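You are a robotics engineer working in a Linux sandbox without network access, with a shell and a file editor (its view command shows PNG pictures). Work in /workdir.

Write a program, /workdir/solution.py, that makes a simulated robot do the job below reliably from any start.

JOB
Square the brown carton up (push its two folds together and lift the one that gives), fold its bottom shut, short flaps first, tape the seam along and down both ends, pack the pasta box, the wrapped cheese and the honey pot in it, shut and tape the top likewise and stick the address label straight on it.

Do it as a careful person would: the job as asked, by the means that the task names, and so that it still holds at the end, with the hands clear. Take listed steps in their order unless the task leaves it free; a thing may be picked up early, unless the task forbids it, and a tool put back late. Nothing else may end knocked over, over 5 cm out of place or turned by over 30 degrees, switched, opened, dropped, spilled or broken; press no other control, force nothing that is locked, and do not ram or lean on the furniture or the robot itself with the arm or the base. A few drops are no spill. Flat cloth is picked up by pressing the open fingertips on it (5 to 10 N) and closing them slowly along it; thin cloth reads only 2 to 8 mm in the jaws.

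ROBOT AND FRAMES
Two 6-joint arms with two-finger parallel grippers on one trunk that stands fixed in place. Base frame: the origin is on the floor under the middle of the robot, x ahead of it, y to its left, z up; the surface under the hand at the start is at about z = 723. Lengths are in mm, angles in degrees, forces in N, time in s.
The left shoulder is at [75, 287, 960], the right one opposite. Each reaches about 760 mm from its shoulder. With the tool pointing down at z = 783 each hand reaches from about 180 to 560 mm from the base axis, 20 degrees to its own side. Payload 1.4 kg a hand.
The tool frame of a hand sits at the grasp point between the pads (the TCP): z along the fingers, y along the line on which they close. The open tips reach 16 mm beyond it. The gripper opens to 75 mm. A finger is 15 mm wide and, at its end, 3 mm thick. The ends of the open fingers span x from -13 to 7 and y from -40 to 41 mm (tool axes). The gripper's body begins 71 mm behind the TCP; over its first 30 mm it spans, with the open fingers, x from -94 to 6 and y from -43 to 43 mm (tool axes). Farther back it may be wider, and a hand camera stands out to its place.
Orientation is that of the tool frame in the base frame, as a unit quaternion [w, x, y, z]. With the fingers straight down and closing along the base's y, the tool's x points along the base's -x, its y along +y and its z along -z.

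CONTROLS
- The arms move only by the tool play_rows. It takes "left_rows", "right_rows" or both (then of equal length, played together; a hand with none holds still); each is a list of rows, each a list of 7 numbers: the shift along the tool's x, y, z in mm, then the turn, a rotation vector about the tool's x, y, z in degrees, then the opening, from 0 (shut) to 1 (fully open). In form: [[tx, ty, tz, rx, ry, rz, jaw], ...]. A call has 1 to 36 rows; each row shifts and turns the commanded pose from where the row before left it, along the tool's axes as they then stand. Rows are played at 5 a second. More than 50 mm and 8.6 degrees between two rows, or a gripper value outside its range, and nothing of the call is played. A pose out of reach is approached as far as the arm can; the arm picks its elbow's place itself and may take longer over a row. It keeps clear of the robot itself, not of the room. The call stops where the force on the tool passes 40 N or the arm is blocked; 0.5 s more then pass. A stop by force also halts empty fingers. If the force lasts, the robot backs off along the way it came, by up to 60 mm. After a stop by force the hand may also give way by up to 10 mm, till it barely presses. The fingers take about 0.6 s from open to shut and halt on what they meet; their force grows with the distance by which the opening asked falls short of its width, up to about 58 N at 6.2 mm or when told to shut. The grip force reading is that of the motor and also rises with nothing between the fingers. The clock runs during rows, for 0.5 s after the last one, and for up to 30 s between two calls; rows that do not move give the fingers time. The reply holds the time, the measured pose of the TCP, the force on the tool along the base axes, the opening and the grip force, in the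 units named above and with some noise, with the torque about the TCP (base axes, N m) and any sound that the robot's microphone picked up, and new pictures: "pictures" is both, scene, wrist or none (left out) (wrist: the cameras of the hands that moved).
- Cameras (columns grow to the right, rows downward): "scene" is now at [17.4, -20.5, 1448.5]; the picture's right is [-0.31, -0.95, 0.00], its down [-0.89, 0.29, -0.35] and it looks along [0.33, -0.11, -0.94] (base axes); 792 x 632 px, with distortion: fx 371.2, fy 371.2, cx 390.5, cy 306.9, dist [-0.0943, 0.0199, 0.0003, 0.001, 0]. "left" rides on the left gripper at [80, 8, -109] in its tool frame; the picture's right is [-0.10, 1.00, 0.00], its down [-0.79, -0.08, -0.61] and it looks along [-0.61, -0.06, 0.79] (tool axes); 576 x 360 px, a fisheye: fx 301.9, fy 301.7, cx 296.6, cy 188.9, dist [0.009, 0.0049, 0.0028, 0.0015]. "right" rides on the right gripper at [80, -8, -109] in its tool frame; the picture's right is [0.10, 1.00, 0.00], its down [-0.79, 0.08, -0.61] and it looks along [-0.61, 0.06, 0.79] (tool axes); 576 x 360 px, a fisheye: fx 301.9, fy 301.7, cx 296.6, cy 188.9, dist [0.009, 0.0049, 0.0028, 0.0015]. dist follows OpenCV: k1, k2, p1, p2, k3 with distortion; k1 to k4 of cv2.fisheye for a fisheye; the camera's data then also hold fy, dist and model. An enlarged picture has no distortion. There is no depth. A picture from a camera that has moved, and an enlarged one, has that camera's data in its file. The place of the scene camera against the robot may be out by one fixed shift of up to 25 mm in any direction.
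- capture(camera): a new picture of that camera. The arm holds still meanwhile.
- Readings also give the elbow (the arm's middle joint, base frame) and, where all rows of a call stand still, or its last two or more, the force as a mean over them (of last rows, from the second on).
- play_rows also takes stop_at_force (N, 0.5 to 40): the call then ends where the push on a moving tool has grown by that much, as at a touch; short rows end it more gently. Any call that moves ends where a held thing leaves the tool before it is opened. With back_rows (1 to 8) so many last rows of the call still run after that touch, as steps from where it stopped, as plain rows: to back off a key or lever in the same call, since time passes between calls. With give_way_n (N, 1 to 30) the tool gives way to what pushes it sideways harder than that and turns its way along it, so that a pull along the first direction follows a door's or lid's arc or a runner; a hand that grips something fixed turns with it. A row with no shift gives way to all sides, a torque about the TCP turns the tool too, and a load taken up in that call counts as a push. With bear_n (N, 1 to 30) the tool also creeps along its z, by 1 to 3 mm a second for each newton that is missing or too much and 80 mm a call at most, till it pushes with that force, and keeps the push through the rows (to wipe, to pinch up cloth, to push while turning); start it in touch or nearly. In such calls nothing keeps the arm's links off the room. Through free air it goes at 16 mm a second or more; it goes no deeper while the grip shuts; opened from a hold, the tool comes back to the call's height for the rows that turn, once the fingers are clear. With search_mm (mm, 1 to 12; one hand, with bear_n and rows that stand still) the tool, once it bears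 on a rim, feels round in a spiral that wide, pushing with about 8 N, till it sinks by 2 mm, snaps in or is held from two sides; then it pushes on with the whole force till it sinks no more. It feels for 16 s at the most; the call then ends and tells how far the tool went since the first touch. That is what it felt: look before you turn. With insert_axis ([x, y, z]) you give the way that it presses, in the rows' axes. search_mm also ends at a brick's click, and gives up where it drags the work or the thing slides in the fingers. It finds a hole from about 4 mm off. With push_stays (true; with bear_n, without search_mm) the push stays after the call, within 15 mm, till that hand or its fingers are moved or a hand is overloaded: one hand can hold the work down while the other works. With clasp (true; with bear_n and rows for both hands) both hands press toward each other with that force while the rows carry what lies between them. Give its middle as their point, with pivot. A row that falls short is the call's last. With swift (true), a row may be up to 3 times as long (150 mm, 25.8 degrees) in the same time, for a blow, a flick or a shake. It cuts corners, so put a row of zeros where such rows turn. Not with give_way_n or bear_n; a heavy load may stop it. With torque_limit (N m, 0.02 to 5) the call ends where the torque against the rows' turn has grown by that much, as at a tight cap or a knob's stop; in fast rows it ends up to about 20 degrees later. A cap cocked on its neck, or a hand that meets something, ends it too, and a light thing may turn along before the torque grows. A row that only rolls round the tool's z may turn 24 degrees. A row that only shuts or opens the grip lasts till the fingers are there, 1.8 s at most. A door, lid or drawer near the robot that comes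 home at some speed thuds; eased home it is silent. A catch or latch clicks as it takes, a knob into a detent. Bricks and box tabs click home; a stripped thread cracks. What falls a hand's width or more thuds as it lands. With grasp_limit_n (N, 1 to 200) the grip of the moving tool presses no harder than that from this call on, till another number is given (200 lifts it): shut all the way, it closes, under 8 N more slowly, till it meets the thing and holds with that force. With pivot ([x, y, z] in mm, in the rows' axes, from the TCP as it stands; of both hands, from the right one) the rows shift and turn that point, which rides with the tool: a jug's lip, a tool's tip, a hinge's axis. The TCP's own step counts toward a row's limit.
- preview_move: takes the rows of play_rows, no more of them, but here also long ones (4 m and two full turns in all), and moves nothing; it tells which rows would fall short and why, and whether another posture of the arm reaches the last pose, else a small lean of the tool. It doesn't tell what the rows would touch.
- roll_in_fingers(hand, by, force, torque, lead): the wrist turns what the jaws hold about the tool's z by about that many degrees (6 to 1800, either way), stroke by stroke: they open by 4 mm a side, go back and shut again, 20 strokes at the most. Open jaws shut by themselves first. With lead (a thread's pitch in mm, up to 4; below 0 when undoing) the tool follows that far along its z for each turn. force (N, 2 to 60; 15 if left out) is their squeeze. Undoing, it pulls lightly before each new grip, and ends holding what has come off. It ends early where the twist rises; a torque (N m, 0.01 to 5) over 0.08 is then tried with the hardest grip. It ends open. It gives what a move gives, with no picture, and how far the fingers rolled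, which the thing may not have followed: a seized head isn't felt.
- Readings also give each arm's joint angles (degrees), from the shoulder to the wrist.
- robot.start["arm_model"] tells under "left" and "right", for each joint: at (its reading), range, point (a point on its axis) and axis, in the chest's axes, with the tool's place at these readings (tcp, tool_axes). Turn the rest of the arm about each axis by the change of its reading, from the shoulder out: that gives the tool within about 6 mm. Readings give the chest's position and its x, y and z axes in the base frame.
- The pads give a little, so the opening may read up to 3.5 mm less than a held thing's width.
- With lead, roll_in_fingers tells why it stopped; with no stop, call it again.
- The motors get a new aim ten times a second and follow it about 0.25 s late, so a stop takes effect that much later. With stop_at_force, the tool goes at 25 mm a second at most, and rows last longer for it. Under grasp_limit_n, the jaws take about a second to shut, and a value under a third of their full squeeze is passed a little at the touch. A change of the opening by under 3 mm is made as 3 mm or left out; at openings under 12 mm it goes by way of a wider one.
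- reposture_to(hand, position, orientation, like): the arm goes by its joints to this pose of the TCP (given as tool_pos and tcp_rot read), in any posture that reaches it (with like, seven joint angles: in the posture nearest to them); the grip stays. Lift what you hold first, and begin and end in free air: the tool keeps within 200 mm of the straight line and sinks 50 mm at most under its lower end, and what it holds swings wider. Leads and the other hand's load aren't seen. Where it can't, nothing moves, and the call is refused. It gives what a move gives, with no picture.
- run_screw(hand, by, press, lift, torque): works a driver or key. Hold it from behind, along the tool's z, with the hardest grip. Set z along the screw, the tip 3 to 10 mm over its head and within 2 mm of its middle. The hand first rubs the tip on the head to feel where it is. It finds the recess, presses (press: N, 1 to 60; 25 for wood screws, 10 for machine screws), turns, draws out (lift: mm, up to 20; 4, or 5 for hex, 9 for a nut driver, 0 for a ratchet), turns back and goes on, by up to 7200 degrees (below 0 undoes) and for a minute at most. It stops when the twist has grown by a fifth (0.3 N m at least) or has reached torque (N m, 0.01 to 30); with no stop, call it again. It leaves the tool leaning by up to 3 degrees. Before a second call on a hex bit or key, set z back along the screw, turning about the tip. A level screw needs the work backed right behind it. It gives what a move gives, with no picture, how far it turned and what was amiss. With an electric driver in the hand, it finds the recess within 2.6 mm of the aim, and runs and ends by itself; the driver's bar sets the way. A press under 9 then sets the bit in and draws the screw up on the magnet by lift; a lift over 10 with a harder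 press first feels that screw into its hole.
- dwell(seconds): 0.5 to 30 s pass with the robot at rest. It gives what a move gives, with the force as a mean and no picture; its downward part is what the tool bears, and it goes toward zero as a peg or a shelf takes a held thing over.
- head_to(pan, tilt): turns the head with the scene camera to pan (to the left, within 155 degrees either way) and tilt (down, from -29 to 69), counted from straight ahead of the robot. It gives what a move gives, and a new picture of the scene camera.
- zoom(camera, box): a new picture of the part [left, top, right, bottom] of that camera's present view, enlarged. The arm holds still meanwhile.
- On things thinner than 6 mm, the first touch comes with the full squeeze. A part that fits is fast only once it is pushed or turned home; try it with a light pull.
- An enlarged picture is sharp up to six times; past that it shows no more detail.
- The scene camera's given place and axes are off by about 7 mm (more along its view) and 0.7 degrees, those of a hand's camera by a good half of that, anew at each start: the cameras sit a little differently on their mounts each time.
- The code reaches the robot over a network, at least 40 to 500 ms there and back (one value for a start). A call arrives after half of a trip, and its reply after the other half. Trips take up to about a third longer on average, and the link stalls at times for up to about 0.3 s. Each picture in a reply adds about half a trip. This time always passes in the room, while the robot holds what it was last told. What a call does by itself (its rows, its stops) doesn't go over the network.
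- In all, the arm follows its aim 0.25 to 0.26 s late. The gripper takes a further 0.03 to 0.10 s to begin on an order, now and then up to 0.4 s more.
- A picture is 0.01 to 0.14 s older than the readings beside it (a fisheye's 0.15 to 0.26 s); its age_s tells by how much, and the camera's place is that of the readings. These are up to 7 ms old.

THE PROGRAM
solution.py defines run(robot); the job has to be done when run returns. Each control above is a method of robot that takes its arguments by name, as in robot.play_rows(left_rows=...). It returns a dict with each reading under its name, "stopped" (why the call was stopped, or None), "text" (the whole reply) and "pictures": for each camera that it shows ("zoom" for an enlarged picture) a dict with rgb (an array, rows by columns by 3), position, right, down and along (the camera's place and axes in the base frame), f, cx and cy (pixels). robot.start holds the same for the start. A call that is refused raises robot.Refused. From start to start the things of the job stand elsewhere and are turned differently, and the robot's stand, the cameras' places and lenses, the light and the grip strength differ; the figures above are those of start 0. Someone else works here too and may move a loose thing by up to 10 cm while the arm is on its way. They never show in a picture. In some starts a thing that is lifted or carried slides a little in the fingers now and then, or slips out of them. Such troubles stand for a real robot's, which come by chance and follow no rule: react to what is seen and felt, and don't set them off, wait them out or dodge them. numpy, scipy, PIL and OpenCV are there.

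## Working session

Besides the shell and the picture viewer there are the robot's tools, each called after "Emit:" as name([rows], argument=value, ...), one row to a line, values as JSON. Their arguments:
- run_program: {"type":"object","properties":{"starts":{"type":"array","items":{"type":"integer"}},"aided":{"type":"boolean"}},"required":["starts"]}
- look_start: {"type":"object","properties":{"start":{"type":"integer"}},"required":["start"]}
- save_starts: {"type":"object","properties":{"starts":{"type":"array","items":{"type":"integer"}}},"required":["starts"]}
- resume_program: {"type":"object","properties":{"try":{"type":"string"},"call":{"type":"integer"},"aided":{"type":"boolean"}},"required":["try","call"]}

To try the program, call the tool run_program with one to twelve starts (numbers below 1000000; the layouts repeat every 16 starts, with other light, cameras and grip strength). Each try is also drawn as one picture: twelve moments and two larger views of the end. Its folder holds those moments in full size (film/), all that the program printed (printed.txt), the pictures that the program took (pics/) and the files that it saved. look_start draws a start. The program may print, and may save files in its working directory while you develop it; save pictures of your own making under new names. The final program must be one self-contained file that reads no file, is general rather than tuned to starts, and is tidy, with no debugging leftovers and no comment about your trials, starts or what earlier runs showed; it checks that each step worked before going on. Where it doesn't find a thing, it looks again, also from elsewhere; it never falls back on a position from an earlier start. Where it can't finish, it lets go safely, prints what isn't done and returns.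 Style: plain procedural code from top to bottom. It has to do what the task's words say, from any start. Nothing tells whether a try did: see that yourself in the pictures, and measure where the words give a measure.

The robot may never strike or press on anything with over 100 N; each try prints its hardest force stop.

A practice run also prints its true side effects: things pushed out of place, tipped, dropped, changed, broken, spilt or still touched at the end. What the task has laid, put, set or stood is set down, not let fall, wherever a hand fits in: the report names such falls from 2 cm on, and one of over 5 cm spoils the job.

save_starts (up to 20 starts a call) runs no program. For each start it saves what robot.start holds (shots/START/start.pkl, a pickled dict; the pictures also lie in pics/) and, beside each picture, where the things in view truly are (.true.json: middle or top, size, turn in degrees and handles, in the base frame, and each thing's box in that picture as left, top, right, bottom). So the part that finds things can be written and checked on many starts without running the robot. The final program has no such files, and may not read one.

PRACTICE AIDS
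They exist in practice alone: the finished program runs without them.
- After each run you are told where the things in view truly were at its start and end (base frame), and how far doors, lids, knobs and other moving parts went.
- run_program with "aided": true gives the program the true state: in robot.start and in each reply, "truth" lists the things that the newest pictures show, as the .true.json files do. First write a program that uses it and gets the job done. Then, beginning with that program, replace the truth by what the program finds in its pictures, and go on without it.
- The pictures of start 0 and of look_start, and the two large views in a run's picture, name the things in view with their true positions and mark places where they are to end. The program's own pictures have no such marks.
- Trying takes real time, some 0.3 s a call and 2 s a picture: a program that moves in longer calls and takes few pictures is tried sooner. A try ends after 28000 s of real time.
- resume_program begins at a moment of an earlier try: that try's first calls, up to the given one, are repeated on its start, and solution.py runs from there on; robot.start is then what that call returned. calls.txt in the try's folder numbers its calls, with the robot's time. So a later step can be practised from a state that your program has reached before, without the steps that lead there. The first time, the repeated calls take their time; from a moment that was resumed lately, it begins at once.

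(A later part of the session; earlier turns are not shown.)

```bash
cd /workdir && cut -c1-230 runs/138_start22/log.txt | head -120; ls runs/138_start22 | head -60
```

```text
  red 0.15 0.01
  flat [369.5 -29.6] 7.2 0.90 0.44 158
  cal 20 10 [411.9 -14.6 723. ] -0.5 
   [-0.7  0.8 -0.6 -0.6 -1.6 -3.4 -4.8 -0.4 -4.4 -0.1 -0.9 -1.  -0.9 -2.5  0.3 -0.3  0.1] 
   [-0.4  0.4  0.2  0.9 -1.  -0.8  4.   1.7 -3.6 -0.2 -0.8  2.6 -0.9 -2.9 -0.2  0.1  0. ]
MARK calibrate 56 t 125 11:24
  saw pasta b 1 [404. 380.] -72 err [2. 1.] -1 0.70 0.92 111
  saw wrapped 1 [279. 315.] 89 err [2. 2.] 1 0.58 0.97 82
  saw label 1 [541. 348.] -23 err [2. 1.] -0 0.59 0.81 105
  saw honey p 1 [ 314. -484.] 0 err [ 1. -1.] -0 0.75 0.65 66
  saw tape gu 1 [ 327. -342.] 0 err [ 2. -0.] 1 0.88 0.95 118
MARK survey 67 t 137 11:24
  flat [379.5 -46.5] 6.7 0.90 0.45 158
  folds -25 {'left': (([10., 25.,  0.]), 20), 'right': (([30., 15.,  0.]), 9)}
  flat [379.4 -46.4] 6.7 0.89 0.51 149
  sq #79 -1.0 2 7 [-3. -0. -2.] [-3. 10.  0.] 397.3 [ 0. -5.  5.] | [377. -42. 730.] yaw -84 wall 2 B 0 -0 0 0 T 0 -0 0 0
  sq #81 -1.0 2 29 [-3. -3. -1.] [-3. 17.  1.] 388.0 [  5. -22.  -2.] | [377. -42. 730.] yaw -84 wall 2 B 0 -0 0 0 T 0 -0 0 0
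  sq #83 -1.0 10 29 [-3. -3. -1.] [-2. 18.  0.] 386.4 [  3. -27.  -2.] | [378. -41. 740.] yaw -83 wall 10 B 0 -0 0 0 T 0 -0 0 0
  sq #85 -1.0 27 12 [-3.  1. -3.] [ 1. 15.  1.] 385.5 [  3. -10.  -1.] | [377. -31. 764.] yaw -83 wall 27 B 0 -0 0 0 T 0 -0 0 0
  open #87 [ 0.  0. -3.] [-6. 25.  1.] [-4. -7.  1.] | [368.  30. 808.] yaw -85 wall 87 B 0 -0 0 0 T 0 -0 0 0
  carried #89 [450.   0. 723.] [ -3. -18.   8.] [-3. 23.  3.] [-8. -5.  8.] -11.6 235.1 | [466. -18. 818.] yaw 77 wall 97 B 0 -0 0 0 T 0 -0 2 0
  alone #93 [ 2. 28. -1.] [ 1.  0. 13.] | [466. -19. 806.] yaw 77 wall 91 B -0 0 0 0 T -0 -0 1 0
  leant #96 132 [-5.  4. -8.] [-1.  2. 12.] | [478.  32. 783.] yaw 77 wall 135 B -0 0 0 0 T -0 0 1 0
  carton #100 [463. -30. 807.] yaw -13 sh -6 [-0. -1.  0.  0.] 0.89 0.89 c1.00 | [463. -31. 806.] yaw 77 wall 84 B -0 0 0 0 T -0 0 1 0
  carried #105 [450.   0. 723.] [ -9. -21.   5.] [ 9. 20.  3.] [ 2. -2.  1.] -7.5 230.5 | [452. -18. 806.] yaw 81 wall 102 B -0 0 0 0 T -0 0 1 0
  alone #109 [-1. 19. -6.] [0. 0. 2.] | [446. -27. 806.] yaw 81 wall 96 B -0 0 0 0 T -0 0 1 0
  leant #112 139.3 [-18. -28.  -2.] [-2. -9. 26.] | [454.  22. 783.] yaw 81 wall 135 B -0 0 0 0 T -0 0 1 0
  carton #116 [451. -21. 807.] yaw -8 sh 3 [-1. -1.  0.  0.] 0.90 0.90 c1.00 | [450. -22. 806.] yaw 82 wall 93 B -0 0 0 0 T -0 0 1 0
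MARK square_up 117 t 281 11:28
  tumble ('left', (-60.0), 65, 25) 4
  still 0.89 184 [-0.2  0.   0. ]
  pinch #124 2.9 [-0. -1.  3.] | [482. -26. 839.] yaw 80 wall 90 B -0 0 0 -5 T -0 0 3 0
  carried #130 2.9 [-2.  1. -0.] | [419.  22. 867.] yaw -90 wall 84 B -0 0 0 -2 T -0 0 2 0
  carton #135 [425.  48. 855.] yaw 90 sh -7 [-1. -2. -0.  1.] 0.49 0.58 c1.00 | [422.  22. 854.] yaw -90 wall 77 B -0 0 0 1 T -0 0 2 0
  swing (-10, 60)
  still 0.58 174 [-0.7  0.9  0. ]
  pinch #140 2.9 [0. 1. 3.] | [424.  26. 854.] yaw -90 wall 81 B -0 0 0 1 T -0 0 2 0
  carton #150 [428.  -0. 855.] yaw 88 sh -8 [-1. -1. -1. -0.] 0.55 0.55 c1.00 | [426. -21. 854.] yaw 88 wall 83 B -0 0 0 1 T -0 0 2 0
MARK stand_up 151 t 367 11:30
  still 0.63 150 [-0.3 -0.2  0. ]
  twist #159 3.9 0.0 2.9 [ 11. -13.  10.] [ 4. 14. -0.] | [442.   0. 872.] yaw -90 wall 88 B 31 -14 -1 1 T -0 0 -1 10
  carton #165 [436. -19. 855.] yaw 90 sh 3 [ 2.  1. -2. -0.] 0.73 0.73 c1.00 | [435. -20. 854.] yaw -90 wall 87 B 14 1 -1 1 T -0 0 -0 1
  still 0.74 148 [ 0.3 -0.   0. ]
  twist #172 2.5 0.4 2.9 [ 12. -16.   7.] [ 3. 15.  1.] | [439. -10. 865.] yaw -89 wall 87 B 37 -11 -1 1 T -0 0 0 1
  carton #178 [451. -17. 855.] yaw 97 sh 3 [ 8. -0. -2. -0.] 0.78 0.78 c1.00 | [450. -17. 854.] yaw -83 wall 87 B 16 0 -1 1 T -0 0 0 2
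  still 0.77 140 [-0. -0.  0.]
  twist #188 1.2 0.0 2.9 [  9. -15.   6.] [ 1. 13. -1.] | [454.  -8. 864.] yaw -82 wall 87 B 40 -10 -1 1 T -0 0 0 2
  carton #194 [456. -23. 855.] yaw 97 sh 2 [ 7. -2. -2. -0.] 0.74 0.74 c1.00 | [456. -24. 854.] yaw -83 wall 88 B 24 -1 -1 1 T -0 0 0 2
  still 0.75 164 [-0.2 -0.   0. ]
    fold 8.0 (([ 4., -5., -0.]), 11) (([4., 1., 1.]), 6)
    fold 40.0 (([-0.,  5., -6.]), 38) (([ 0., -2., -4.]), 39)
    fold 72.0 (([-3., 24., -8.]), 69) (([ -3., -30., -10.]), 70)
    fold 104.0 (([ 3., 10., -4.]), 109) (([ 11., -23.,   5.]), 103)
    fold 136.0 (([-1.,  4., -4.]), 140) (([ 2., -2.,  0.]), 136)
    fold 160.0 (([ 0.,  3., -1.]), 161) (([-2.,  3., -0.]), 155)
  fold #206 {'left': 0, 'right': 1} 160 | [457. -16. 855.] yaw -83 wall 88 B 151 163 -1 -1 T -0 0 -1 2
  carton #211 [460. -16. 855.] yaw 97 sh 2 [103. 104.  -2.  -3.] 0.81 0.81 c1.00 | [458. -16. 854.] yaw -83 wall 88 B 107 107 -1 -1 T 0 -0 -1 4
  swing (-10, 60)
  still 0.80 159 [-0.2 -0.   0. ]
  pinch #220 0.0 [-22.  -6. -30.] | [475. -23. 856.] yaw -76 wall 88 B 99 101 -1 -2 T 0 -0 -1 4
  carton #224 [476. -23. 855.] yaw 104 sh 3 [ 96. 101.  -2.  -2.] 0.81 0.81 c1.00 | [474. -24. 854.] yaw -76 wall 88 B 99 101 -1 -2 T 0 -0 -1 4
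  swing (-10, 40)
  still 0.85 139 [-0.4 -0.1  0. ]
  pinch #233 0.0 [-89. -35. -59.] | [473. -24. 854.] yaw -77 wall 88 B 99 101 -1 -1 T 0 -0 -1 4
  carton #237 [475. -23. 855.] yaw 103 sh 2 [ 95. 104.  -2.  -2.] 0.80 0.80 c1.00 | [468. -26. 858.] yaw -77 wall 88 B 99 101 -1 -1 T 0 -0 -1 4
  swing (-10, 40)
  still 0.82 145 [-0.1  0.1  0. ]
  pinch #246 0.0 [-89. -35. -56.] | [472. -24. 854.] yaw -77 wall 88 B 99 101 -1 -1 T 0 -0 -1 4
  carton #250 [475. -24. 855.] yaw 103 sh 2 [ 95. 105.  -3.  -2.] 0.80 0.80 c1.00 | [468. -26. 858.] yaw -77 wall 88 B 99 101 -1 -1 T 0 -0 -1 4
  swing (-10, 40)
  still 0.80 147 [-0.2  0.1  0. ]
  pinch #259 0.0 [-87. -33. -57.] | [472. -25. 854.] yaw -77 wall 88 B 98 101 -1 -1 T 0 -0 -1 4
  carton #263 [476. -24. 855.] yaw 103 sh 2 [ 96. 102.  -3.  -1.] 0.80 0.80 c1.00 | [470. -26. 856.] yaw -77 wall 88 B 98 101 -1 -1 T 0 -0 -1 4
  swing (-10, 40)
  still 0.81 147 [-1.  -0.1  0. ]
  pinch #272 0.0 [-81. -32. -55.] | [472. -25. 854.] yaw -77 wall 88 B 98 101 -1 -1 T 0 -0 -1 4
  carton #276 [475. -25. 855.] yaw 103 sh 2 [ 95. 100.  -3.  -2.] 0.80 0.80 c1.00 | [472. -26. 855.] yaw -77 wall 88 B 98 101 -1 -1 T 0 -0 -1 4
  swing (-10, 40)
  still 0.80 147 [-0.5  0.1  0. ]
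  pinch #285 0.0 [-85. -32. -55.] | [472. -26. 854.] yaw -77 wall 88 B 98 101 -1 -1 T 0 -0 -1 4
  carton #289 [475. -25. 855.] yaw 102 sh 2 [95. 97. -3. -2.] 0.79 0.79 c1.00 | [470. -26. 856.] yaw -77 wall 88 B 98 101 -1 -1 T 0 -0 -1 4
  swing (-10, 40)
  still 0.79 147 [-0.6 -0.1  0. ]
  pinch #298 0.0 [-84. -33. -55.] | [472. -26. 854.] yaw -78 wall 88 B 97 101 -1 -1 T 0 -0 -1 4
  carton #302 [474. -25. 855.] yaw 102 sh 2 [95. 98. -3. -2.] 0.79 0.79 c1.00 | [469. -27. 856.] yaw -78 wall 88 B 97 101 -1 -1 T 0 -0 -1 4
  swing (-10, 40)
  still 0.79 148 [-0.2 -0.   0. ]
  pinch #311 0.0 [-84. -33. -59.] | [472. -26. 854.] yaw -78 wall 88 B 97 101 -1 -1 T 0 -0 -1 4
  carton #315 [474. -25. 855.] yaw 102 sh 2 [ 95. 101.  -3.  -2.] 0.80 0.80 c1.00 | [470. -26. 855.] yaw -78 wall 88 B 97 101 -1 -1 T 0 -0 -1 4
RETRY fold_bottom 315 the carton does not get to its place
  fail #316 [ 3.  1. -3.] [-2.  4. -1.] [ 0. -0.  0.] [ 4. -5.  4.] | [470. -26. 855.] yaw -78 wall 88 B 97 101 -1 -1 T 0 -0 -1 4
Trouble while fold_bottom: the carton does not get to its place.
  carton #320 [474. -25. 855.] yaw 102 sh 2 [ 95. 102.  -3.  -2.] 0.79 0.79 c1.00 | [470. -26. 855.] yaw -78 wall 88 B 97 101 -1 -1 T 0 -0 -1 4
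  swing (-10, 40)
  still 0.81 147 [-0.5  0.1  0. ]
  pinch #329 0.0 [-83. -32. -58.] | [471. -26. 854.] yaw -78 wall 88 B 97 101 -1 -1 T 0 -0 -1 4
  carton #333 [474. -26. 855.] yaw 102 sh 2 [ 95. 102.  -3.  -1.] 0.80 0.80 c1.00 | [471. -26. 854.] yaw -78 wall 88 B 97 101 -1 -1 T 0 -0 -1 4
  swing (-10, 40)
  still 0.80 147 [-0.9 -0.   0. ]
  pinch #342 0.0 [-82. -32. -58.] | [471. -26. 854.] yaw -78 wall 88 B 97 101 -1 -1 T 0 -0 -1 4
  carton #346 [474. -26. 855.] yaw 102 sh 2 [ 95. 104.  -3.  -2.] 0.80 0.80 c1.00 | [471. -26. 854.] yaw -78 wall 88 B 97 101 -1 -1 T 0 -0 -1 4
  swing (-10, 40)
  still 0.80 147 [-0.2  0.   0. ]
  pinch #355 0.0 [-83. -31. -56.] | [470. -26. 854.] yaw -78 wall 88 B 97 101 -1 -1 T 0 -0 -1 4
  carton #359 [473. -26. 855.] yaw 102 sh 2 [ 95. 101.  -3.  -2.] 0.80 0.80 c1.00 | [470. -26. 854.] yaw -78 wall 88 B 97 101 -1 -1 T 0 -0 -1 4
  swing (-10, 40)
  still 0.80 146 [-0.5  0.1  0. ]
  pinch #368 0.0 [-81. -30. -56.] | [470. -26. 854.] yaw -78 wall 88 B 97 101 -1 -1 T 0 -0 -1 4
  carton #372 [473. -26. 855.] yaw 102 sh 2 [ 95. 100.  -3.  -2.] 0.80 0.80 c1.00 | [470. -26. 854.] yaw -78 wall 88 B 97 101 -1 -1 T 0 -0 -1 4
  swing (-10, 40)
  still 0.80 146 [-0.5  0.   0. ]
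  pinch #381 0.0 [-83. -31. -58.] | [470. -27. 854.] yaw -78 wall 88 B 97 101 -1 -1 T 0 -0 -1 4
  carton #385 [473. -26. 855.] yaw 102 sh 2 [ 94. 100.  -3.  -2.] 0.80 0.80 c1.00 | [470. -27. 854.] yaw -78 wall 88 B 97 101 -1 -1 T 0 -0 -1 4
  swing (-10, 40)
  still 0.80 146 [-0.2  0.   0. ]
  pinch #394 0.0 [-83. -31. -55.] | [470. -27. 854.] yaw -78 wall 88 B 97 101 -1 -1 T 0 -0 -1 4
  carton #398 [473. -26. 855.] yaw 102 sh 2 [ 94. 101.  -3.  -2.] 0.81 0.81 c1.00 | [470. -28. 855.] yaw -78 wall 88 B 97 101 -1 -1 T 0 -0 -1 4
  swing (-10, 40)
  still 0.80 147 [-0.5 -0.1  0. ]
  pinch #407 0.0 [-83. -30. -54.] | [470. -27. 854.] yaw -78 wall 88 B 97 101 -1 -1 T 0 -0 -1 4
calls.txt
d100_carton.pkl
d116_carton.pkl
d135_carton.pkl
d150_carton.pkl
d165_carton.pkl
d178_carton.pkl
d194_carton.pkl
d211_carton.pkl
d224_carton.pkl
d237_carton.pkl
d250_carton.pkl
d263_carton.pkl
d276_carton.pkl
d289_carton.pkl
d302_carton.pkl
d315_carton.pkl
d320_carton.pkl
d333_carton.pkl
d346_carton.pkl
d359_carton.pkl
d372_carton.pkl
d385_carton.pkl
d398_carton.pkl
d411_carton.pkl
d424_carton.pkl
d429_carton.pkl
d442_carton.pkl
d455_carton.pkl
d468_carton.pkl
d481_carton.pkl
d494_carton.pkl
d507_carton.pkl
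d520_carton.pkl
d533_carton.pkl
d538_carton.pkl
d551_carton.pkl
d564_carton.pkl
d577_carton.pkl
d590_carton.pkl
d603_carton.pkl
d616_carton.pkl
d629_carton.pkl
d642_carton.pkl
d647_carton.pkl
d660_carton.pkl
d673_carton.pkl
d686_carton.pkl
d699_carton.pkl
d712_carton.pkl
d725_carton.pkl
d738_carton.pkl
d751_carton.pkl
film
film.png
log.txt
mark_calibrate.pkl
mark_square_up.pkl
mark_stand_up.pkl
mark_survey.pkl
```

```bash
cd /workdir && cat src/f_look.py && cat src/e_carton.py && cat dev/off.py
```

```text
# ---------------------------------------------------------------- finding things

# Where a thing is looked for first, from the middle of the mat, how far round there, and at which turns.
ZONES = {"pasta box": (vec(-30, 420, 0), vec(290, 240), np.arange(-90, 90, 6)),
         "wrapped cheese": (vec(-30, 420, 0), vec(290, 240), np.arange(-90, 90, 6)),
         "label": (vec(170, 330, 0), vec(200, 200), np.arange(-44, 45, 4)),
         "honey pot": (vec(-50, -440, 0), vec(220, 200), np.zeros(1)),
         "tape gun": (vec(-90, -320, 0), vec(150, 150), np.arange(-45, 46, 3))}
# The other shapes and turns in which a thing is looked for, once it may have fallen.
TUMBLES = {"pasta box": [("tipped pasta box", np.arange(-90, 90, 6))],
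           "wrapped cheese": [("tipped cheese", np.arange(-90, 90, 6)), ("overturned cheese", np.arange(-90, 90, 6))],
           "honey pot": [("lying pot", np.arange(-180, 0, 10)), ("lying pot", np.arange(0, 180, 10))],
           "tape gun": [("tape gun", np.arange(48, 315, 4))]}


def turn_head(pan):
    if WORLD["pan"] != pan:
        WORLD["pan"], WORLD["view"] = pan, picture_from(call("head_to", pan=pan, tilt=58)["pictures"]["scene"])


def locate_again(picture, thing, reach):
    turns = [0] if thing["shape"] == "honey pot" else thing["yaw"] + np.arange(-6, 7, 3)
    return locate(picture, thing["shape"], thing["place"], reach, turns, 3, thing["place"][2], carton_solids())


def close_picture(thing):
    points = placed(thing["shape"], thing["place"], thing["axes"])[0]
    middle = (points.min(0) + points.max(0)) / 2
    return scene_picture(middle, norm(points - middle).max() + 60)


def find_thing(name):
    """Finds a thing with the scene camera. If in doubt, it looks farther round, with the head turned."""
    offset, reach, yaws = ZONES[name]
    middle, found = WORLD["mat"] + offset, []
    forms = [(name, yaws)] + TUMBLES.get(name, []) * (name in WORLD["fallen"])
    park()
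    for pan, more in ((0, 0), (round(heading(middle) / 2), 100), (round(heading(middle)), 40)):
        turn_head(pan)
        picture = scene_picture(middle, reach.max() + more + 110)
        roughs = [locate(picture, form, middle, reach + more, turns, 6) for form, turns in forms]
        found.append(max((locate_again(close_picture(rough), rough, 9) for rough in roughs), key=likeness))
        if likeness(found[-1]) > 0.8:
            break
    turn_head(0)
    thing = max(found, key=lambda one: likeness(one) + 0.1 * (one is found[0]))
    #D seen_thing(name, thing, len(found))
    if likeness(thing) < 0.55:
        raise Trouble(f"the {name} is not to be seen")
    WORLD["things"][name] = thing
    return thing


def confirmed(hand, name):
    """Looks at a thing with the camera of the hand over it; gives nothing if it may have been moved meanwhile.

    That camera judges best where the thing lies to its right or left, so only this is taken over.
    If it fails twice at one place, the scene camera has found the thing there twice and is right.
    """
    thing, picture = WORLD["things"][name], hand_picture(hand)
    now = locate(picture, thing["shape"], thing["place"], 15, [thing["yaw"]], 3, thing["place"][2], carton_solids())
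    #D e = placed(now['shape'], now['place'], now['axes'], picture['eye']); save(name, picture, e[0], e[2]); refresh(); seen_thing(name, now, 0); print('     shift', now['place'] - thing['place'])
    if likeness(now) > 0.48 and now["share"] > 0.4 and norm(now["place"] - thing["place"]) < 14:
        sideways = picture["axes"][:, 0] * (1, 1, 0)
        return {**thing, "place": thing["place"] + sideways * np.clip(sideways @ (now["place"] - thing["place"]), -7, 7)}
    doubted, WORLD["doubted"] = WORLD.get("doubted", 0), thing["place"]
    return thing if norm(thing["place"] - doubted) < 4 else None


def survey():
    for name in ZONES:
        find_thing(name)


def look_at_flat(near):
    """The flat carton, looked for close to where it lay and, if it is not there, farther round."""
    for reach, swing, step in ((12, 6, 4), (130, 45, 7)):
        flat = locate(scene_picture(near["place"], 270 + reach), "flat carton", near["place"], reach,
                      near["yaw"] + np.arange(-swing, swing + 1, 3), step, MAT_Z)
        #D print('  flat', flat['place'][:2], flat['yaw'], '%.2f %.2f' % (flat['share'], flat['colour']), flat['count'])
        if flat["share"] > 0.55:
            return flat
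    raise Trouble("the flat carton is not to be seen")


def flipped(carton, place, yaw):
    """The carton standing with its other end up."""
    return carton_at(place, turn(Z * yaw), carton["lower"], carton["upper"], -carton["shear"])


def all_poses(carton):
    """The carton on each of its faces, at headings all round."""
    place, ends = carton["middle"], sorted((carton["upper"], carton["lower"]), key=sum, reverse=True)
    standing = [carton_at(place, turn(Z * yaw), *order) for order in (ends, ends[::-1]) for yaw in range(-25, 111, 45)]
    return standing + [carton_at(place, turn(Z * yaw) @ axes, *ends) for axes in (ON_SIDE, ON_END) for yaw in range(-135, 181, 45)]


def credit(picture, carton):
    """How well a fitted carton suits the picture: its edges are met, and the mat does not show where its boards are."""
    points = np.array([middle + axes @ (half * (i, j, 0)) for middle, axes, half in boards(carton).values()
                       for i in (-0.5, 0.5) for j in (-0.5, 0.5)])
    return carton["share"] * min(1, np.mean(redness(picture, points) > WORLD["least red"]) / 0.7)


def look_at_carton(guess=None, shear=2, flaps=5, or_else=(), anyhow=False):
    """Parks the hands and finds the carton; shear and flaps tell how far the guess may be off in these.

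    It may also be as in one of the guesses `or_else`, and with `anyhow` it may have tumbled into any pose.
    """
    def best(picture, guesses, reach, swing):
        found = [locate_carton(picture, one, reach, swing, shear, flaps) for one in guesses]
        return max(({**carton, "share": credit(picture, carton)} for carton in found), key=lambda carton: carton["share"])

    guess = WORLD["carton"] = guess or WORLD["carton"]
    park()
    picture = scene_picture(guess["middle"], 290)
    near, far = best(picture, [guess], 30, 10), best(picture, [guess, *or_else], 120, 25)
    carton = far if far["share"] > near["share"] + 0.04 * (norm(near["middle"] - guess["middle"]) < 25) else near
    if carton["share"] < 0.5:
        poses = all_poses(guess) if anyhow else [moved(guess, guess["middle"], turn(Z * yaw)) for yaw in (0, -45, 45)]
        rough = best(scene_picture(guess["middle"], 480), poses, 240, 25)
        picture = scene_picture(rough["middle"], 290)
        far = best(picture, [rough], 10, 5)
        carton = far if far["share"] > carton["share"] + 0.08 else carton
    #D seen_carton(picture, guess, carton, near, far, shear, flaps)
    if carton["share"] < 0.38:
        raise Trouble("the carton is not as it should be")
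    WORLD["carton"] = carton
    return carton


def look_at_top():
    """Finds the carton with its flaps folded; they may lie shut or stand ajar."""
    return look_at_carton({**WORLD["carton"], "upper": SHUT}, flaps=0, or_else=[{**WORLD["carton"], "upper": AJAR}])


def track_carton(guess):
    """Finds the carton close to a guess with the hands where they are; if they hide it, the guess stands."""
    now = locate_carton(scene_picture(guess["middle"], 290), guess, 20, 5, 0.3, 0)
    #D print('  track', '%.2f' % now['share'], now['count'], now['middle'] - guess['middle'], yaw_of(now) - yaw_of(guess), '|', now['middle'].round(), round(yaw_of(now)), true_carton())
    WORLD["carton"] = now if now["count"] > 60 and now["share"] > 0.4 else guess
    return WORLD["carton"]


def check_place():
    """Makes sure that the carton has not left its place since it was found; the hands stay where they are."""
    carton = WORLD["carton"]
    picture = scene_picture(carton["middle"], 290)
    now = locate_carton(picture, carton, 5, 0, 0.3, 2)
    #D print('  still', '%.2f' % now['share'], now['count'], now['middle'] - carton['middle'])
    if now["count"] > 50 and (now["share"] < 0.6 * carton["share"] or norm(now["middle"] - carton["middle"]) > 9):
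        WORLD["carton"] = locate_carton(picture, carton, 120, 25, 0.3, 2)
        raise Trouble("the carton is no longer where it was found")
# ---------------------------------------------------------------- the carton

LENGTH, WIDTH, HEIGHT, FLAP, BOARD, TAPE = 244.0, 164.0, 102.0, 80.5, 4.0, 48.0
FAR, NEAR, LEFT, RIGHT = range(4)
SHUT, AJAR = vec(92, 92, 90, 90), vec(92, 92, 52, 52)
ON_SIDE, ON_END = np.column_stack([Y, Z, X]), np.column_stack([-Z, Y, X])


def carton_at(place, axes, upper=(0, 0, 0, 0), lower=(0, 0, 0, 0), shear=0.0):
    """A carton that rests on the mat. Its own x runs along the seam and its z along the tube.

    Flaps are listed as far, near (the short ones), left and right; 0 is upright and 90 shut.
    """
    carton = {"middle": vec(*place[:2], 0), "axes": axes, "shear": shear, "upper": vec(*upper), "lower": vec(*lower)}
    lowest = min(middle[2] - np.abs(own[2]) @ half for middle, own, half in boards(carton).values())
    carton["middle"][2] = MAT_Z - lowest
    return carton


def yaw_of(carton):
    """The heading of the seam; of a lying carton, that of the tube."""
    return heading(carton["axes"][:, 2 if is_lying(carton) else 0])


def is_lying(carton):
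    return carton["axes"][2, 2] < 0.7


def is_shut(carton):
    return carton["upper"].min() > 85


def wall(carton, side):
    """A wall's middle, its inward normal, its direction and its half length."""
    along, across, _ = carton["axes"].T
    slant = sin(carton["shear"]) * along + cos(carton["shear"]) * across
    s = 1 if side in (FAR, LEFT) else -1
    if side in (FAR, NEAR):
        normal = cos(carton["shear"]) * along - sin(carton["shear"]) * across
        return carton["middle"] + s * LENGTH / 2 * along, -s * normal, slant, WIDTH / 2
    return carton["middle"] + s * WIDTH / 2 * slant, -s * across, along, LENGTH / 2


def hinge(carton, side, end=1):
    """The middle of a flap's crease; end is 1 for the upper flaps and -1 for the lower."""
    return wall(carton, side)[0] + end * carton["axes"][:, 2] * (HEIGHT / 2 - (4 if side in (FAR, NEAR) else 0))


def boards(carton):
    """The walls and flaps as solids, under (side, 0) and (side, end)."""
    solids, up = {}, carton["axes"][:, 2]
    for side in range(4):
        middle, inward, along, half = wall(carton, side)
        solids[side, 0] = middle, np.column_stack([up, along, inward]), vec(HEIGHT / 2 - (4 if side in (FAR, NEAR) else 0), half, BOARD / 2)
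        for end, angle in ((1, carton["upper"][side]), (-1, carton["lower"][side])):
            out, face = end * up * cos(angle) + inward * sin(angle), inward * cos(angle) - end * up * sin(angle)
            solids[side, end] = (hinge(carton, side, end) + out * FLAP / 2, np.column_stack([out, along, face]),
                                 vec(FLAP / 2, half - 5, BOARD / 2))
    return solids


# Edge points in a board's own axes, as parts of its half sizes, with the axis that each edge runs along.
FLAP_RIM = [(x, y, 0) for x in np.linspace(-0.7, 0.85, 7) for y in (-1, 1)]
FLAP_EDGES = {count: np.array(FLAP_RIM + [(1, y, 1) for y in np.linspace(-0.93, 0.93, count)]) for count in (15, 22)}
CREASE_EDGES = {count: np.array([(-1, y, 1) for y in np.linspace(-0.93, 0.93, count)]) for count in (15, 22)}
CORNER_EDGES = np.array([(x, y * 1.008, 0) for x in np.linspace(-0.85, 0.85, 9) for y in (-1, 1)])


def board_edges(solid, marks):
    middle, axes, half = solid
    return middle + (marks[:, :2] * half[:2]) @ axes[:, :2].T, axes.T[marks[:, 2].astype(int)]


def shut_edges(carton, end):
    """The outline of a shut top or bottom, and the edges of the tape on the top as far as it is laid."""
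    a, b, z = (LENGTH + BOARD) / 2, (WIDTH + BOARD) / 2, end * HEIGHT / 2
    edges = [((-a, s * b, z), (a, s * b, z)) for s in (-1, 1)] + [((s * a, -b, z - 3 * end), (s * a, b, z - 3 * end)) for s in (-1, 1)]
    if end == 1 and not is_lying(carton):
        edges += [((7 - a, s * 28, z + 2), (7 - a, s * 78, z + 2)) for s in (-1, 1)]
        edges += [((WORLD["laid"], s * TAPE / 2, z + 2.5), (a, s * TAPE / 2, z + 2.5)) for s in (-1, 1) if WORLD["laid"] < a]
    axes = np.column_stack([carton["axes"][:, 0], wall(carton, FAR)[2], carton["axes"][:, 2]])
    points, tangents = lines(edges, 10)
    return carton["middle"] + points @ axes.T, tangents @ axes.T


def carton_edges(carton, bent):
    """Edge points, tangents and solids of the carton. Only the creases listed as bent show as edges."""
    solids, shut = boards(carton), [end for end in (-1, 1) if ("shut", end) in bent]
    edges = [shut_edges(carton, end) for end in shut]
    for (side, end), solid in solids.items():
        count = 15 if side in (FAR, NEAR) else 22
        if end and end not in shut:
            edges += [board_edges(solid, FLAP_EDGES[count])] + [board_edges(solid, CREASE_EDGES[count])] * ((side, end) in bent)
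        if not end and side in (LEFT, RIGHT):
            edges.append(board_edges(solid, CORNER_EDGES))
    return np.vstack([e[0] for e in edges]), np.vstack([e[1] for e in edges]), list(solids.values())


def bent_creases(carton):
    ends = {1: carton["upper"], -1: carton["lower"]}
    return ([(side, end) for end in ends for side in range(4) if abs(ends[end][side]) > 25]
            + [("shut", end) for end in ends if ends[end].min() > 85])


def varied(carton, x, y, yaw=0, shear=0, upper=0):
    return carton_at(vec(x, y), turn(Z * yaw) @ carton["axes"], carton["upper"] + upper, carton["lower"], carton["shear"] + shear)


def moved(carton, place, axes):
    """The carton at another place, turned by the given axes."""
    return carton_at(place, axes @ carton["axes"], carton["upper"], carton["lower"], carton["shear"])


def best_flap_angle(picture, maps, carton, side, usual, leeway):
    """The angle at which an upper flap's edges are seen best; seen edge on, they cannot be told from its crease."""
    marks, scores = FLAP_EDGES[15 if side in (FAR, NEAR) else 22], {}
    for angle in np.arange(usual - 2.5 * leeway, usual + 2.5 * leeway, 2.0):
        upper = carton["upper"].copy()
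        upper[side] = angle
        solids = boards({**carton, "upper": upper})
        points, tangents = board_edges(solids[side, 1], marks)
        seen = in_view(picture, points, solids.values())
        clear = pixel_values(picture, maps, direction_of(normals_in(picture, points, tangents)[1]), points)
        middle, axes, _ = solids[side, 1]
        facing = min(1, 0.3 + 3 * abs(unit(middle - picture["eye"]) @ axes[:, 2]))
        scores[angle] = facing * (clear[seen] - 0.3).sum() - 0.7 * ((angle - usual) / leeway) ** 2
    return max(scores, key=scores.get)


def locate_carton(picture, guess, reach=30, swing=10, shear=0.3, flaps=4):
    """Fits the carton to a picture, from a guess; the other arguments tell how far that may be off.

    A lying carton shows its lower flaps and its whole height, so these get some slack, too.
    """
    def model(values):
        carton, (rise, *lower) = varied(guess, *values[:4], values[4:8]), values[8:] if slack else np.zeros(5)
        return carton_edges({**carton, "middle": carton["middle"] + rise * Z, "lower": carton["lower"] + lower}, bent)

    flaps, bent, found = np.broadcast_to(flaps, 4) + 0.1, bent_creases(guess), []
    maps, slack = edge_maps(picture, 2), [3] * 5 * int(is_lying(guess))
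    yaws, step = np.arange(-(swing // 2.5), swing // 2.5 + 1) * 2.5, max(5, reach / 24)
    for spot in search(picture, lambda *v: carton_edges(varied(guess, *v), bent), guess["middle"], reach, yaws, step, count=2):
        values = vec(*spot, *np.zeros(5 + len(slack)))
        for spread in (vec(5, 5, 2, shear, *np.minimum(flaps, 8), *slack), vec(2, 2, 1, min(shear, 2), *np.minimum(flaps, 3), *slack)):
            result = fit(picture, model, values, spread, 60)
            values = result["values"]
            carton = varied(guess, *values[:4], values[4:8])
            for side in np.flatnonzero((flaps > 5) & (spread[0] > 2)):
                carton["upper"][side] = best_flap_angle(picture, maps, carton, side, guess["upper"][side], flaps[side])
                values[4 + side] = carton["upper"][side] - guess["upper"][side]
        found.append({**carton, "share": result["share"], "count": result["count"]})
    return max(found, key=lambda carton: carton["share"])


"offline helper: load(run, mark) gives the module with that state"
import re,glob,pickle,types,numpy as np
np.set_printoptions(precision=1,suppress=True,linewidth=200)
def load(run,mark):
    src=''.join(open(f).read().rstrip('\n')+'\n\n\n' for f in sorted(glob.glob('/workdir/src/[a-y]_*.py')))
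    S=types.ModuleType('S'); exec(re.sub(r'(?m)^ *#D .*\n','',src),S.__dict__)
    st=pickle.load(open(f'/workdir/runs/{run}/mark_{mark}.pkl','rb'))
    for h in S.SIDE: S.ARM[h].update(st['ARM'][h])
    S.WORLD.update(st['WORLD']); return S
import json,cv2
from scipy.spatial.transform import Rotation
def fake(S,**ways):
    r={}
    for h,w in ways.items():
        p,R=S.chain(h,S.joints_at(h,w))[:2]; r[h+'_tool_pos']=list(p); r[h+'_tcp_rot']=list(np.roll(Rotation.from_matrix(R).as_quat(),1)); r[h+'_finger_gap']=w['jaw'] or 0
    S.LINK['reading']=r
def pic(S,f,hand=None):
    d=json.load(open(f[:-4]+'.json')); d['rgb']=cv2.imread(f)[:,:,::-1].copy(); return S.picture_from(d,hand),d['rgb'][:,:,::-1].copy()
def draw(S,im,p,c,col=(0,255,255)):
    e=S.carton_edges(c,S.bent_creases(c))
    for u,v in S.project(p,e[0][S.in_view(p,e[0],e[2])]): cv2.circle(im,(int(u*8),int(v*8)),10,col,-1,cv2.LINE_AA,3)
```

```bash
cd /workdir && cat src/c_seeing.py
```

```text
# ---------------------------------------------------------------- pictures

def picture_from(data, hand=None):
    """A picture with its camera set where it truly is, its slopes, and the parts of the robot in its way."""
    eye, axes = vec(*data["position"]), np.column_stack([data["right"], data["down"], data["along"]])
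    light = np.log(cv2.GaussianBlur(data["rgb"].astype(np.float32), (0, 0), 1.1) + 12)
    channels = np.dstack([light.mean(2), 2.5 * (light[..., 0] - light[..., 1]), 2 * (light[..., 1] - light[..., 2])])
    balls = {h: body_balls(h, read_joints(h), read_gap(h), loaded=False) for h in SIDE}
    picture = {"light": light, "slopes": [cv2.Sobel(channels, cv2.CV_32F, 1 - k, k, scale=1 / 8) for k in (0, 1)],
               "size": vec(*light.shape[1::-1]), "focal": vec(data["f"], data.get("fy", data["f"])),
               "centre": vec(data["cx"], data["cy"]), "dist": data.get("dist"), "fisheye": data.get("model") == "fisheye"}
    if hand is None:
        picture.update(eye=WORLD["scene"][0] @ eye + WORLD["scene"][1], axes=WORLD["scene"][0] @ axes)
    else:
        place, tool = read_pose(hand)
        picture.update(hand=hand, joints=read_joints(hand), mount=(tool.T @ (eye - place), tool.T @ axes))
        picture["eye"], picture["axes"] = hand_camera(picture, ARM[hand]["errors"])
        balls[hand] = balls[hand][3:]
    return {**picture, "robot": np.vstack(list(balls.values()))}


def hand_camera(picture, errors):
    """Place and axes of a hand's camera; the last six errors are those of its mount."""
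    place, tool = true_pose(picture["hand"], picture["joints"], errors)
    return place + tool @ (picture["mount"][0] + errors[11:14]), tool @ turn(errors[14:17]) @ picture["mount"][1]


def project(picture, points):
    seen = (points - picture["eye"]) @ picture["axes"]
    flat, k = seen[..., :2], picture["dist"]
    if picture["fisheye"]:
        radius = norm(flat)[..., None] + 1e-9
        angle = np.arctan2(radius, seen[..., 2:])
        flat = flat / radius * angle * np.polyval([*k[::-1], 1], angle ** 2)
    else:
        flat = flat / np.maximum(seen[..., 2:], 1)
        if k is not None and len(k):
            flat = flat * np.polyval([k[1], k[0], 1], (flat ** 2).sum(-1, keepdims=True))
    return picture["centre"] + picture["focal"] * flat


def scene_picture(place, half):
    """An enlarged picture from the scene camera that reaches `half` mm to either side of a place."""
    whole = WORLD["view"]
    reach = np.minimum(half * whole["focal"][0] / ((place - whole["eye"]) @ whole["axes"][:, 2]), whole["size"] / 2 - 1)
    middle = np.clip(project(whole, place), reach, whole["size"] - reach)
    box = [int(v) for v in (*(middle - reach), *(middle + reach))]
    return picture_from(call("zoom", camera="scene", box=box)["pictures"]["zoom"])


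def hand_picture(hand):
    return picture_from(call("capture", camera=hand)["pictures"][hand], hand)


def in_view(picture, points, solids):
    """Which points are in the picture, and behind neither the solids nor the robot."""
    pixels, rays = project(picture, points), points - picture["eye"]
    seen = (pixels > 3).all(1) & (pixels < picture["size"] - 4).all(1) & (rays @ picture["axes"][:, 2] > 10)
    for middle, axes, half in solids:
        start, step, half = (picture["eye"] - middle) @ axes, rays @ axes + 1e-9, np.maximum(half - 0.8, 0.05)
        a, b = (-half - start) / step, (half - start) / step
        enter, leave = np.minimum(a, b).max(1), np.maximum(a, b).min(1)
        seen &= (enter >= leave) | (enter > 1 - 2 / norm(rays)) | (leave < 0)
    to_balls, length = picture["robot"][:, :3] - picture["eye"], norm(rays)[:, None]
    along = rays / length @ to_balls.T
    nearest = np.clip(along, 0, length)
    return seen & ((to_balls ** 2).sum(1) - 2 * nearest * along + nearest ** 2 > (picture["robot"][:, 3] + 3) ** 2).all(1)


def normals_in(picture, points, tangents):
    """The pixels of edge points, and the edges' normals there."""
    pixels = project(picture, points)
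    run = project(picture, points + tangents) - pixels
    return pixels, run[:, ::-1] * (1, -1) / (norm(run)[:, None] + 1e-9)


def clearness(slope):
    slope = np.maximum(slope, 0)
    return slope ** 2 / (slope ** 2 + 0.02 ** 2)


def edge_peaks(picture, pixels, normals, reach, count):
    """Offsets (px) and clearness of the clearest edges along the normals through the pixels."""
    steps, tangents = np.arange(-reach - 1, reach + 2), normals[:, ::-1] * (-1, 1)
    spots = pixels[:, None] + normals[:, None] * steps[:, None]
    gx, gy = (np.mean([cv2.remap(slope, (spots + side * tangents[:, None]).astype(np.float32), None, cv2.INTER_LINEAR)
                       for side in (-3, 0, 3)], 0) for slope in picture["slopes"])
    across, along = (norm(gx * d[:, 0, None, None] + gy * d[:, 1, None, None]) for d in (normals, tangents))
    before, here, after = across[:, :-2], across[:, 1:-1], across[:, 2:]
    height = np.where((here > before) & (here >= after), here - 1.5 * along[:, 1:-1], 0)
    offset = np.clip(steps[1:-1] + 0.5 * (before - after) / np.minimum(before - 2 * here + after, -1e-9), -reach, reach)
    best = np.argsort(-height, 1)[:, :count]
    return np.take_along_axis(offset, best, 1), clearness(np.take_along_axis(height, best, 1))


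def fit(picture, model, guess, spread, tries=150):
    """Finds the values, within about `spread` of the guess, that lay a model's edges on those in the picture.

    model(values) gives edge points, their tangents and the solids that may hide them. The result holds
    the values, their covariance, the count of points in view and the share of these that met an edge.
    """
    dice, eye = np.random.default_rng(0), np.eye(len(guess))
    found = np.zeros(len(guess))
    for stage, (widest, starts) in enumerate(((70, tries), (25, tries // 2), (6, 8), (4, 8))):
        values = guess + found * spread
        points, tangents, solids = model(values)
        seen = in_view(picture, points, solids)
        if seen.sum() < 8:
            return {"values": values, "covariance": np.diag(spread ** 2), "count": 0, "share": 0.0}
        pixels, normals = normals_in(picture, points[seen], tangents[seen])
        gain = np.column_stack([((project(picture, model(values + 0.01 * spread * e)[0][seen]) - pixels) * normals).sum(1)
                                for e in eye]) / 0.01
        reach = int(np.clip(2.2 * np.percentile(norm(gain), 75), 4, widest))
        offsets, clear = edge_peaks(picture, pixels, normals, reach, 7 if stage < 2 else 3)
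        squares = (gain[:, :, None] * gain[:, None, :]).reshape(len(gain), -1)
        trials = dice.normal(size=(starts, len(guess)))
        trials *= (1, dice.random(trials.shape) < 0.3, 0.05, 0.03)[stage]
        trials[0] = 0
        for blur in ((7, 7, 5, 5, 3.5, 3.5, 2.5, 2.5, 1.8, 1.8), (4, 3, 2.5, 2.5, 1.8, 1.8), (2.5, 1.8, 1.3, 1.3, 1.3))[min(stage, 2)]:
            weights = clear * np.exp(-0.5 * ((offsets - (trials @ gain.T)[..., None]) / blur) ** 2)
            targets, weights = offsets[np.arange(len(gain)), weights.argmax(2)], weights.max(2)
            best = (weights.sum(1) - ((trials + found) ** 2).sum(1)).argmax()
            firmness = (weights @ squares).reshape(-1, *eye.shape) / blur ** 2 + 2 * eye
            trials = np.linalg.solve(firmness, ((weights * targets) @ gain / blur ** 2 - 2 * found)[..., None])[..., 0]
        found = found + trials[best]
    return {"values": guess + found * spread, "covariance": np.linalg.inv(firmness[best]) * np.outer(spread, spread),
            "count": int(seen.sum()), "share": float(weights[best].mean())}


def edge_maps(picture, slack):
    """For eight directions, how clear an edge runs that way within `slack` pixels of each pixel."""
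    gx, gy = picture["slopes"]
    xx, xy, yy = (cv2.blur((a * b).sum(2), (3, 3)) for a, b in ((gx, gx), (gx, gy), (gy, gy)))
    maps = []
    for angle in np.arange(8) * 22.5:
        across = np.maximum(xx * cos(angle) ** 2 + xy * sin(2 * angle) + yy * sin(angle) ** 2, 0)
        clear = clearness(np.sqrt(across) - 2.5 * np.sqrt(np.maximum(xx + yy - across, 0))).astype(np.float32)
        maps.append(cv2.GaussianBlur(cv2.dilate(clear, np.ones((slack + 1,) * 2)), (0, 0), 0.4 * slack + 0.3))
    return np.array(maps)


def direction_of(normals):
    return np.round(heading(normals.T) / 22.5).astype(int) % 8


def pixel_values(picture, layers, layer, points):
    """The values of the given layers at the points' pixels; NaN outside the picture."""
    pixels = project(picture, points) + 0.5
    inside = ((pixels > 0) & (pixels < picture["size"])).all(-1)
    pixels = (pixels * inside[..., None]).astype(int)
    return np.where(inside, layers[layer, pixels[..., 1], pixels[..., 0]], np.nan)


def mean_seen(values, unseen):
    return np.nan_to_num(values, nan=unseen).mean(-1)


def colour_contrast(picture, colour, inside, outside):
    """How far, from 0 to 1, the points inside have more of a colour than those outside."""
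    layer = (picture["light"] @ colour)[None]
    more = pixel_values(picture, layer, 0, inside) - pixel_values(picture, layer, 0, outside)
    return mean_seen(np.clip(more, -0.5, 1), 0)


def redness(picture, points):
    return pixel_values(picture, (picture["light"] @ (X - Y))[None], 0, points)


def search(picture, model, middle, reach, yaws, step, paint=None, count=4):
    """The places and turns, within `reach` of the middle, at which a model suits the picture best.

    model(x, y, yaw) gives edges as for fit, and paint(x, y, yaw) what colour_contrast takes.
    """
    xs, ys = (np.arange(-(r // step), r // step + 1) * step for r in np.broadcast_to(reach, 2))
    shifts = np.array([(x, y, 0) for x in xs for y in ys], float)[:, None]
    maps = edge_maps(picture, int(step * picture["focal"][0] / norm(vec(*middle[:2], MAT_Z) - picture["eye"])) + 1)
    scores = []
    for yaw in yaws:
        points, tangents, solids = model(*middle[:2], yaw)
        seen = in_view({**picture, "robot": picture["robot"][:0], "centre": picture["centre"] + 5e3,
                        "size": picture["size"] + 1e4}, points, solids)
        points, tangents = points[seen], tangents[seen]
        direction = direction_of(normals_in(picture, points, tangents)[1])
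        scores.append(mean_seen(pixel_values(picture, maps, direction, points + shifts), 0.1))
        if paint:
            colour, inside, outside = paint(*middle[:2], yaw)
            scores[-1] += 0.4 * colour_contrast(picture, colour, inside + shifts, outside + shifts)
    scores, spots = np.array(scores), []
    for _ in range(count):
        k, i = np.unravel_index(scores.argmax(), scores.shape)
        spots.append(vec(*(middle[:2] + shifts[i, 0, :2]), yaws[k]))
        scores[np.ix_(np.abs(np.array(yaws) - yaws[k]) < 12, norm(shifts[:, 0] - shifts[i, 0]) < 3.5 * step)] = -9
    return spots


# ---------------------------------------------------------------- shapes

def lines(ends, spacing=9):
    """Points and tangents spread along lines."""
    points, tangents = [], []
    for a, b in np.array(ends, float):
        count = max(1, round(norm(b - a) / spacing))
        points += [a + (b - a) * (k + 0.5) / count for k in range(count)]
        tangents += [unit(b - a)] * count
    return np.array(points), np.array(tangents)


def rectangle(a, b, z, x=0):
    corners = [(x - a, -b, z), (x + a, -b, z), (x + a, b, z), (x - a, b, z)]
    return list(zip(corners, corners[1:] + corners[:1]))


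def circle(x, y, z, radius, count=24):
    corners = [(x + radius * cos(a), y + radius * sin(a), z) for a in np.arange(count) * 360 / count]
    return list(zip(corners, corners[1:] + corners[:1]))


def post(x, y, low, high, radius):
    """Solids that together come close to an upright cylinder."""
    return [(vec(x, y, (low + high) / 2), turn(Z * a), vec(0.96 * radius, 0.28 * radius, (high - low) / 2)) for a in range(0, 180, 30)]


def cuboid(a, b, height):
    return rectangle(a, b, 0) + rectangle(a, b, height) + [((x, y, 0), (x, y, height)) for x in (-a, a) for y in (-b, b)]


def shape(edges, solids, colour, inside, outside, spacing=9, barrels=()):
    """A thing's looks. The points inside have more of the colour than those outside; a barrel is two ends and a radius."""
    return {"edges": lines(edges, spacing), "solids": solids, "colour": vec(*colour),
            "inside": np.array(inside, float), "outside": np.array(outside, float), "barrels": barrels}


def tumbled(looks, place, axes, inside, outside):
    """The looks of a thing that rests on another side."""
    return {"edges": (place + looks["edges"][0] @ axes.T, looks["edges"][1] @ axes.T), "colour": looks["colour"],
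            "solids": [(place + axes @ middle, axes @ own, half) for middle, own, half in looks["solids"]],
            "barrels": [(place + axes @ a, place + axes @ b, radius) for a, b, radius in looks["barrels"]],
            "inside": np.array(inside, float), "outside": np.array(outside, float)}


def ring(a, b, z, x=0, y=0):
    """Twelve points round a rectangle."""
    return [(x + a * i, y + b * j, z) for i in (-1, -0.33, 0.33, 1) for j in (-1, -0.33, 0.33, 1) if max(abs(i), abs(j)) == 1]


def flat_carton_edges():
    edges = [((-50, -202, 10), (50, -202, 10)), ((-50, 202, 5), (50, 202, 5))]
    for s in (-1, 1):
        edges += [((s * 133.3, -197, 13), (s * 133.3, 37, 13)), ((s * 129.3, 44, 12), (s * 129.3, 198, 7.5)),
                  ((s * 53, -198, 13), (s * 130, -198, 13)), ((s * 50, 199, 7), (s * 126, 199, 7)),
                  ((s * 55, 37, 13), (s * 130, 37, 13)), ((s * 52, 43, 12), (s * 126, 43, 12))]
    return edges


ROLL, ROLLER, ROLLER_RADIUS = vec(129, 27, 29), vec(235, -34, 29), 12.0
SHAPES = {
    "mat": shape(rectangle(175, 225, 0), [], (-4, 4, 0), ring(165, 215, 0), ring(185, 235, 0), 10),
    "flat carton": shape(flat_carton_edges(), [block((-137, -208, -2), (137, 208, 5))], (4, -4, 0),
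                         ring(120, 190, 12), ring(145, 215, 0), 10),
    "pasta box": shape(cuboid(55, 26, 60), [block((-55, -26, 0), (55, 26, 60))], (-1.3, 0, 1.3),
                       ring(44, 17, 60), ring(85, 65, 30), 6),
    "wrapped cheese": shape(rectangle(33, 18, 40) + rectangle(48.5, 23.5, 38.5), [block((-47, -22, 0), (47, 22, 38))],
                            (1.7, -1.7, 0), ring(24, 13, 40), ring(42, 21.5, 40), 6),
    "honey pot": shape(circle(0, 0, 63, 25) + circle(0, 0, 52, 25) + circle(0, 0, 4, 26) + circle(0, 0, 0, 21), post(0, 0, 2, 63, 25),
                       (1, 1, -2), ring(13, 13, 63)[::2] + ring(13, 13, 25)[::2], ring(55, 55, 30), 6, [(4 * Z, 48 * Z, 26)]),
    "tape gun": shape(circle(*ROLL[:2], 56, 37.5) + circle(*ROLL[:2], 56, 54) + circle(*ROLL[:2], 59, 14.5, 10)
                      + circle(*ROLLER[:2], 56, ROLLER_RADIUS, 10)
                      + [((-58, y, z), (60, y, z)) for y, z in ((-10, 43), (9.3, 15))],
                      [block((-61, -9, 16), (65, 9, 42)), block((200, -44, 3), (246, -5, 54))] + post(*ROLL[:2], 0, 55, 54),
                      (2.5, -2.5, 0), ring(19, 19, 55, *ROLL[:2])[::2] + ring(50, 4, 44)[::2],
                      ring(50, 50, 55, *ROLL[:2])[::2] + ring(70, 45, 29)[::2]),
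    "label": shape(rectangle(57, 38, 75) + rectangle(59, 60, 74, 26)[:3],
                   [block((-33, -60, 0), (85, 60, 73)), block((-57, -38, 72), (-30, 38, 74))],
                   (0.4, 0.4, 0.4), ring(36, 34, 75, 17), ring(45, 50, 75, 27), 7),
    "stuck label": shape(rectangle(57, 38, 0), [], (0, 0, 1.8), ring(52, 34, 0), ring(66, 43, 0), 6),
}
SHAPES["tipped pasta box"] = tumbled(SHAPES["pasta box"], vec(0, 30, 26), turn(X * 90), ring(44, 21, 52), ring(85, 69, 26))
SHAPES["tipped cheese"] = shape(cuboid(48.5, 19, 48), [block((-48, -18, 0), (48, 18, 47))], (0, 0, 1.2),
                                ring(40, 12, 50), ring(78, 58, 25), 6)
SHAPES["overturned cheese"] = shape(cuboid(48.5, 24, 38), [block((-48, -23, 0), (48, 23, 37))], (0, 0, 1.2),
                                    ring(40, 17, 40), ring(78, 58, 20), 6)
SHAPES["lying pot"] = tumbled(SHAPES["honey pot"], vec(-31.5, 0, 26), turn(Y * 90), ring(22, 14, 26), ring(62, 50, 26))


def placed(name, place, axes, eye=None):
    """The edge points, tangents and solids of a thing at a pose; given an eye, also the flanks of its barrels."""
    points, tangents = SHAPES[name]["edges"]
    for a, b, radius in SHAPES[name]["barrels"] if eye is not None else ():
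        aside = radius * unit(np.cross(b - a, (eye - place) @ axes - a))
        flanks = lines([(a + aside, b + aside), (a - aside, b - aside)], 6)
        points, tangents = np.vstack([points, flanks[0]]), np.vstack([tangents, flanks[1]])
    solids = [(place + axes @ middle, axes @ own, half) for middle, own, half in SHAPES[name]["solids"]]
    return place + points @ axes.T, tangents @ axes.T, solids


def painted(name, place, axes):
    return SHAPES[name]["colour"], *(place + SHAPES[name][part] @ axes.T for part in ("inside", "outside"))


def likeness(thing):
    """How well a thing was found; its colour counts only as far as its edges back it."""
    edges = thing["share"] * min(1, thing["count"] / 30)
    return edges + min(0.5 * thing["colour"], edges)


def locate(picture, name, middle, reach, yaws, step=5, floor=TABLE_Z, behind=()):
    """Looks for a thing that stands near the middle; gives its place, its turn and how well it fits.

    A hand's camera is close enough for its error in height to show, so the height gets some slack there.
    """
    def pose(x, y, yaw, rise=0):
        return vec(x, y, floor + rise), turn(Z * yaw)

    def edges(*values):
        return placed(name, *pose(*values), picture["eye"])

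    def model(values):
        points, tangents, solids = edges(*values)
        return points, tangents, solids + list(behind)

    found, spread = [], vec(step, step, 4 if len(yaws) > 1 else 0.5, 2 if "hand" in picture else 0.01)
    for spot in search(picture, edges, middle, reach, yaws, step, lambda *values: painted(name, *pose(*values))):
        result = fit(picture, model, vec(*spot, 0), spread, 40)
        place, axes = pose(*result["values"][:3])
        found.append({"shape": name, "place": place, "axes": axes, "yaw": result["values"][2], "solids": placed(name, place, axes)[2],
                      "share": result["share"], "count": result["count"],
                      "colour": float(colour_contrast(picture, *painted(name, *pose(*result["values"]))))})
    return max(found, key=likeness)
```

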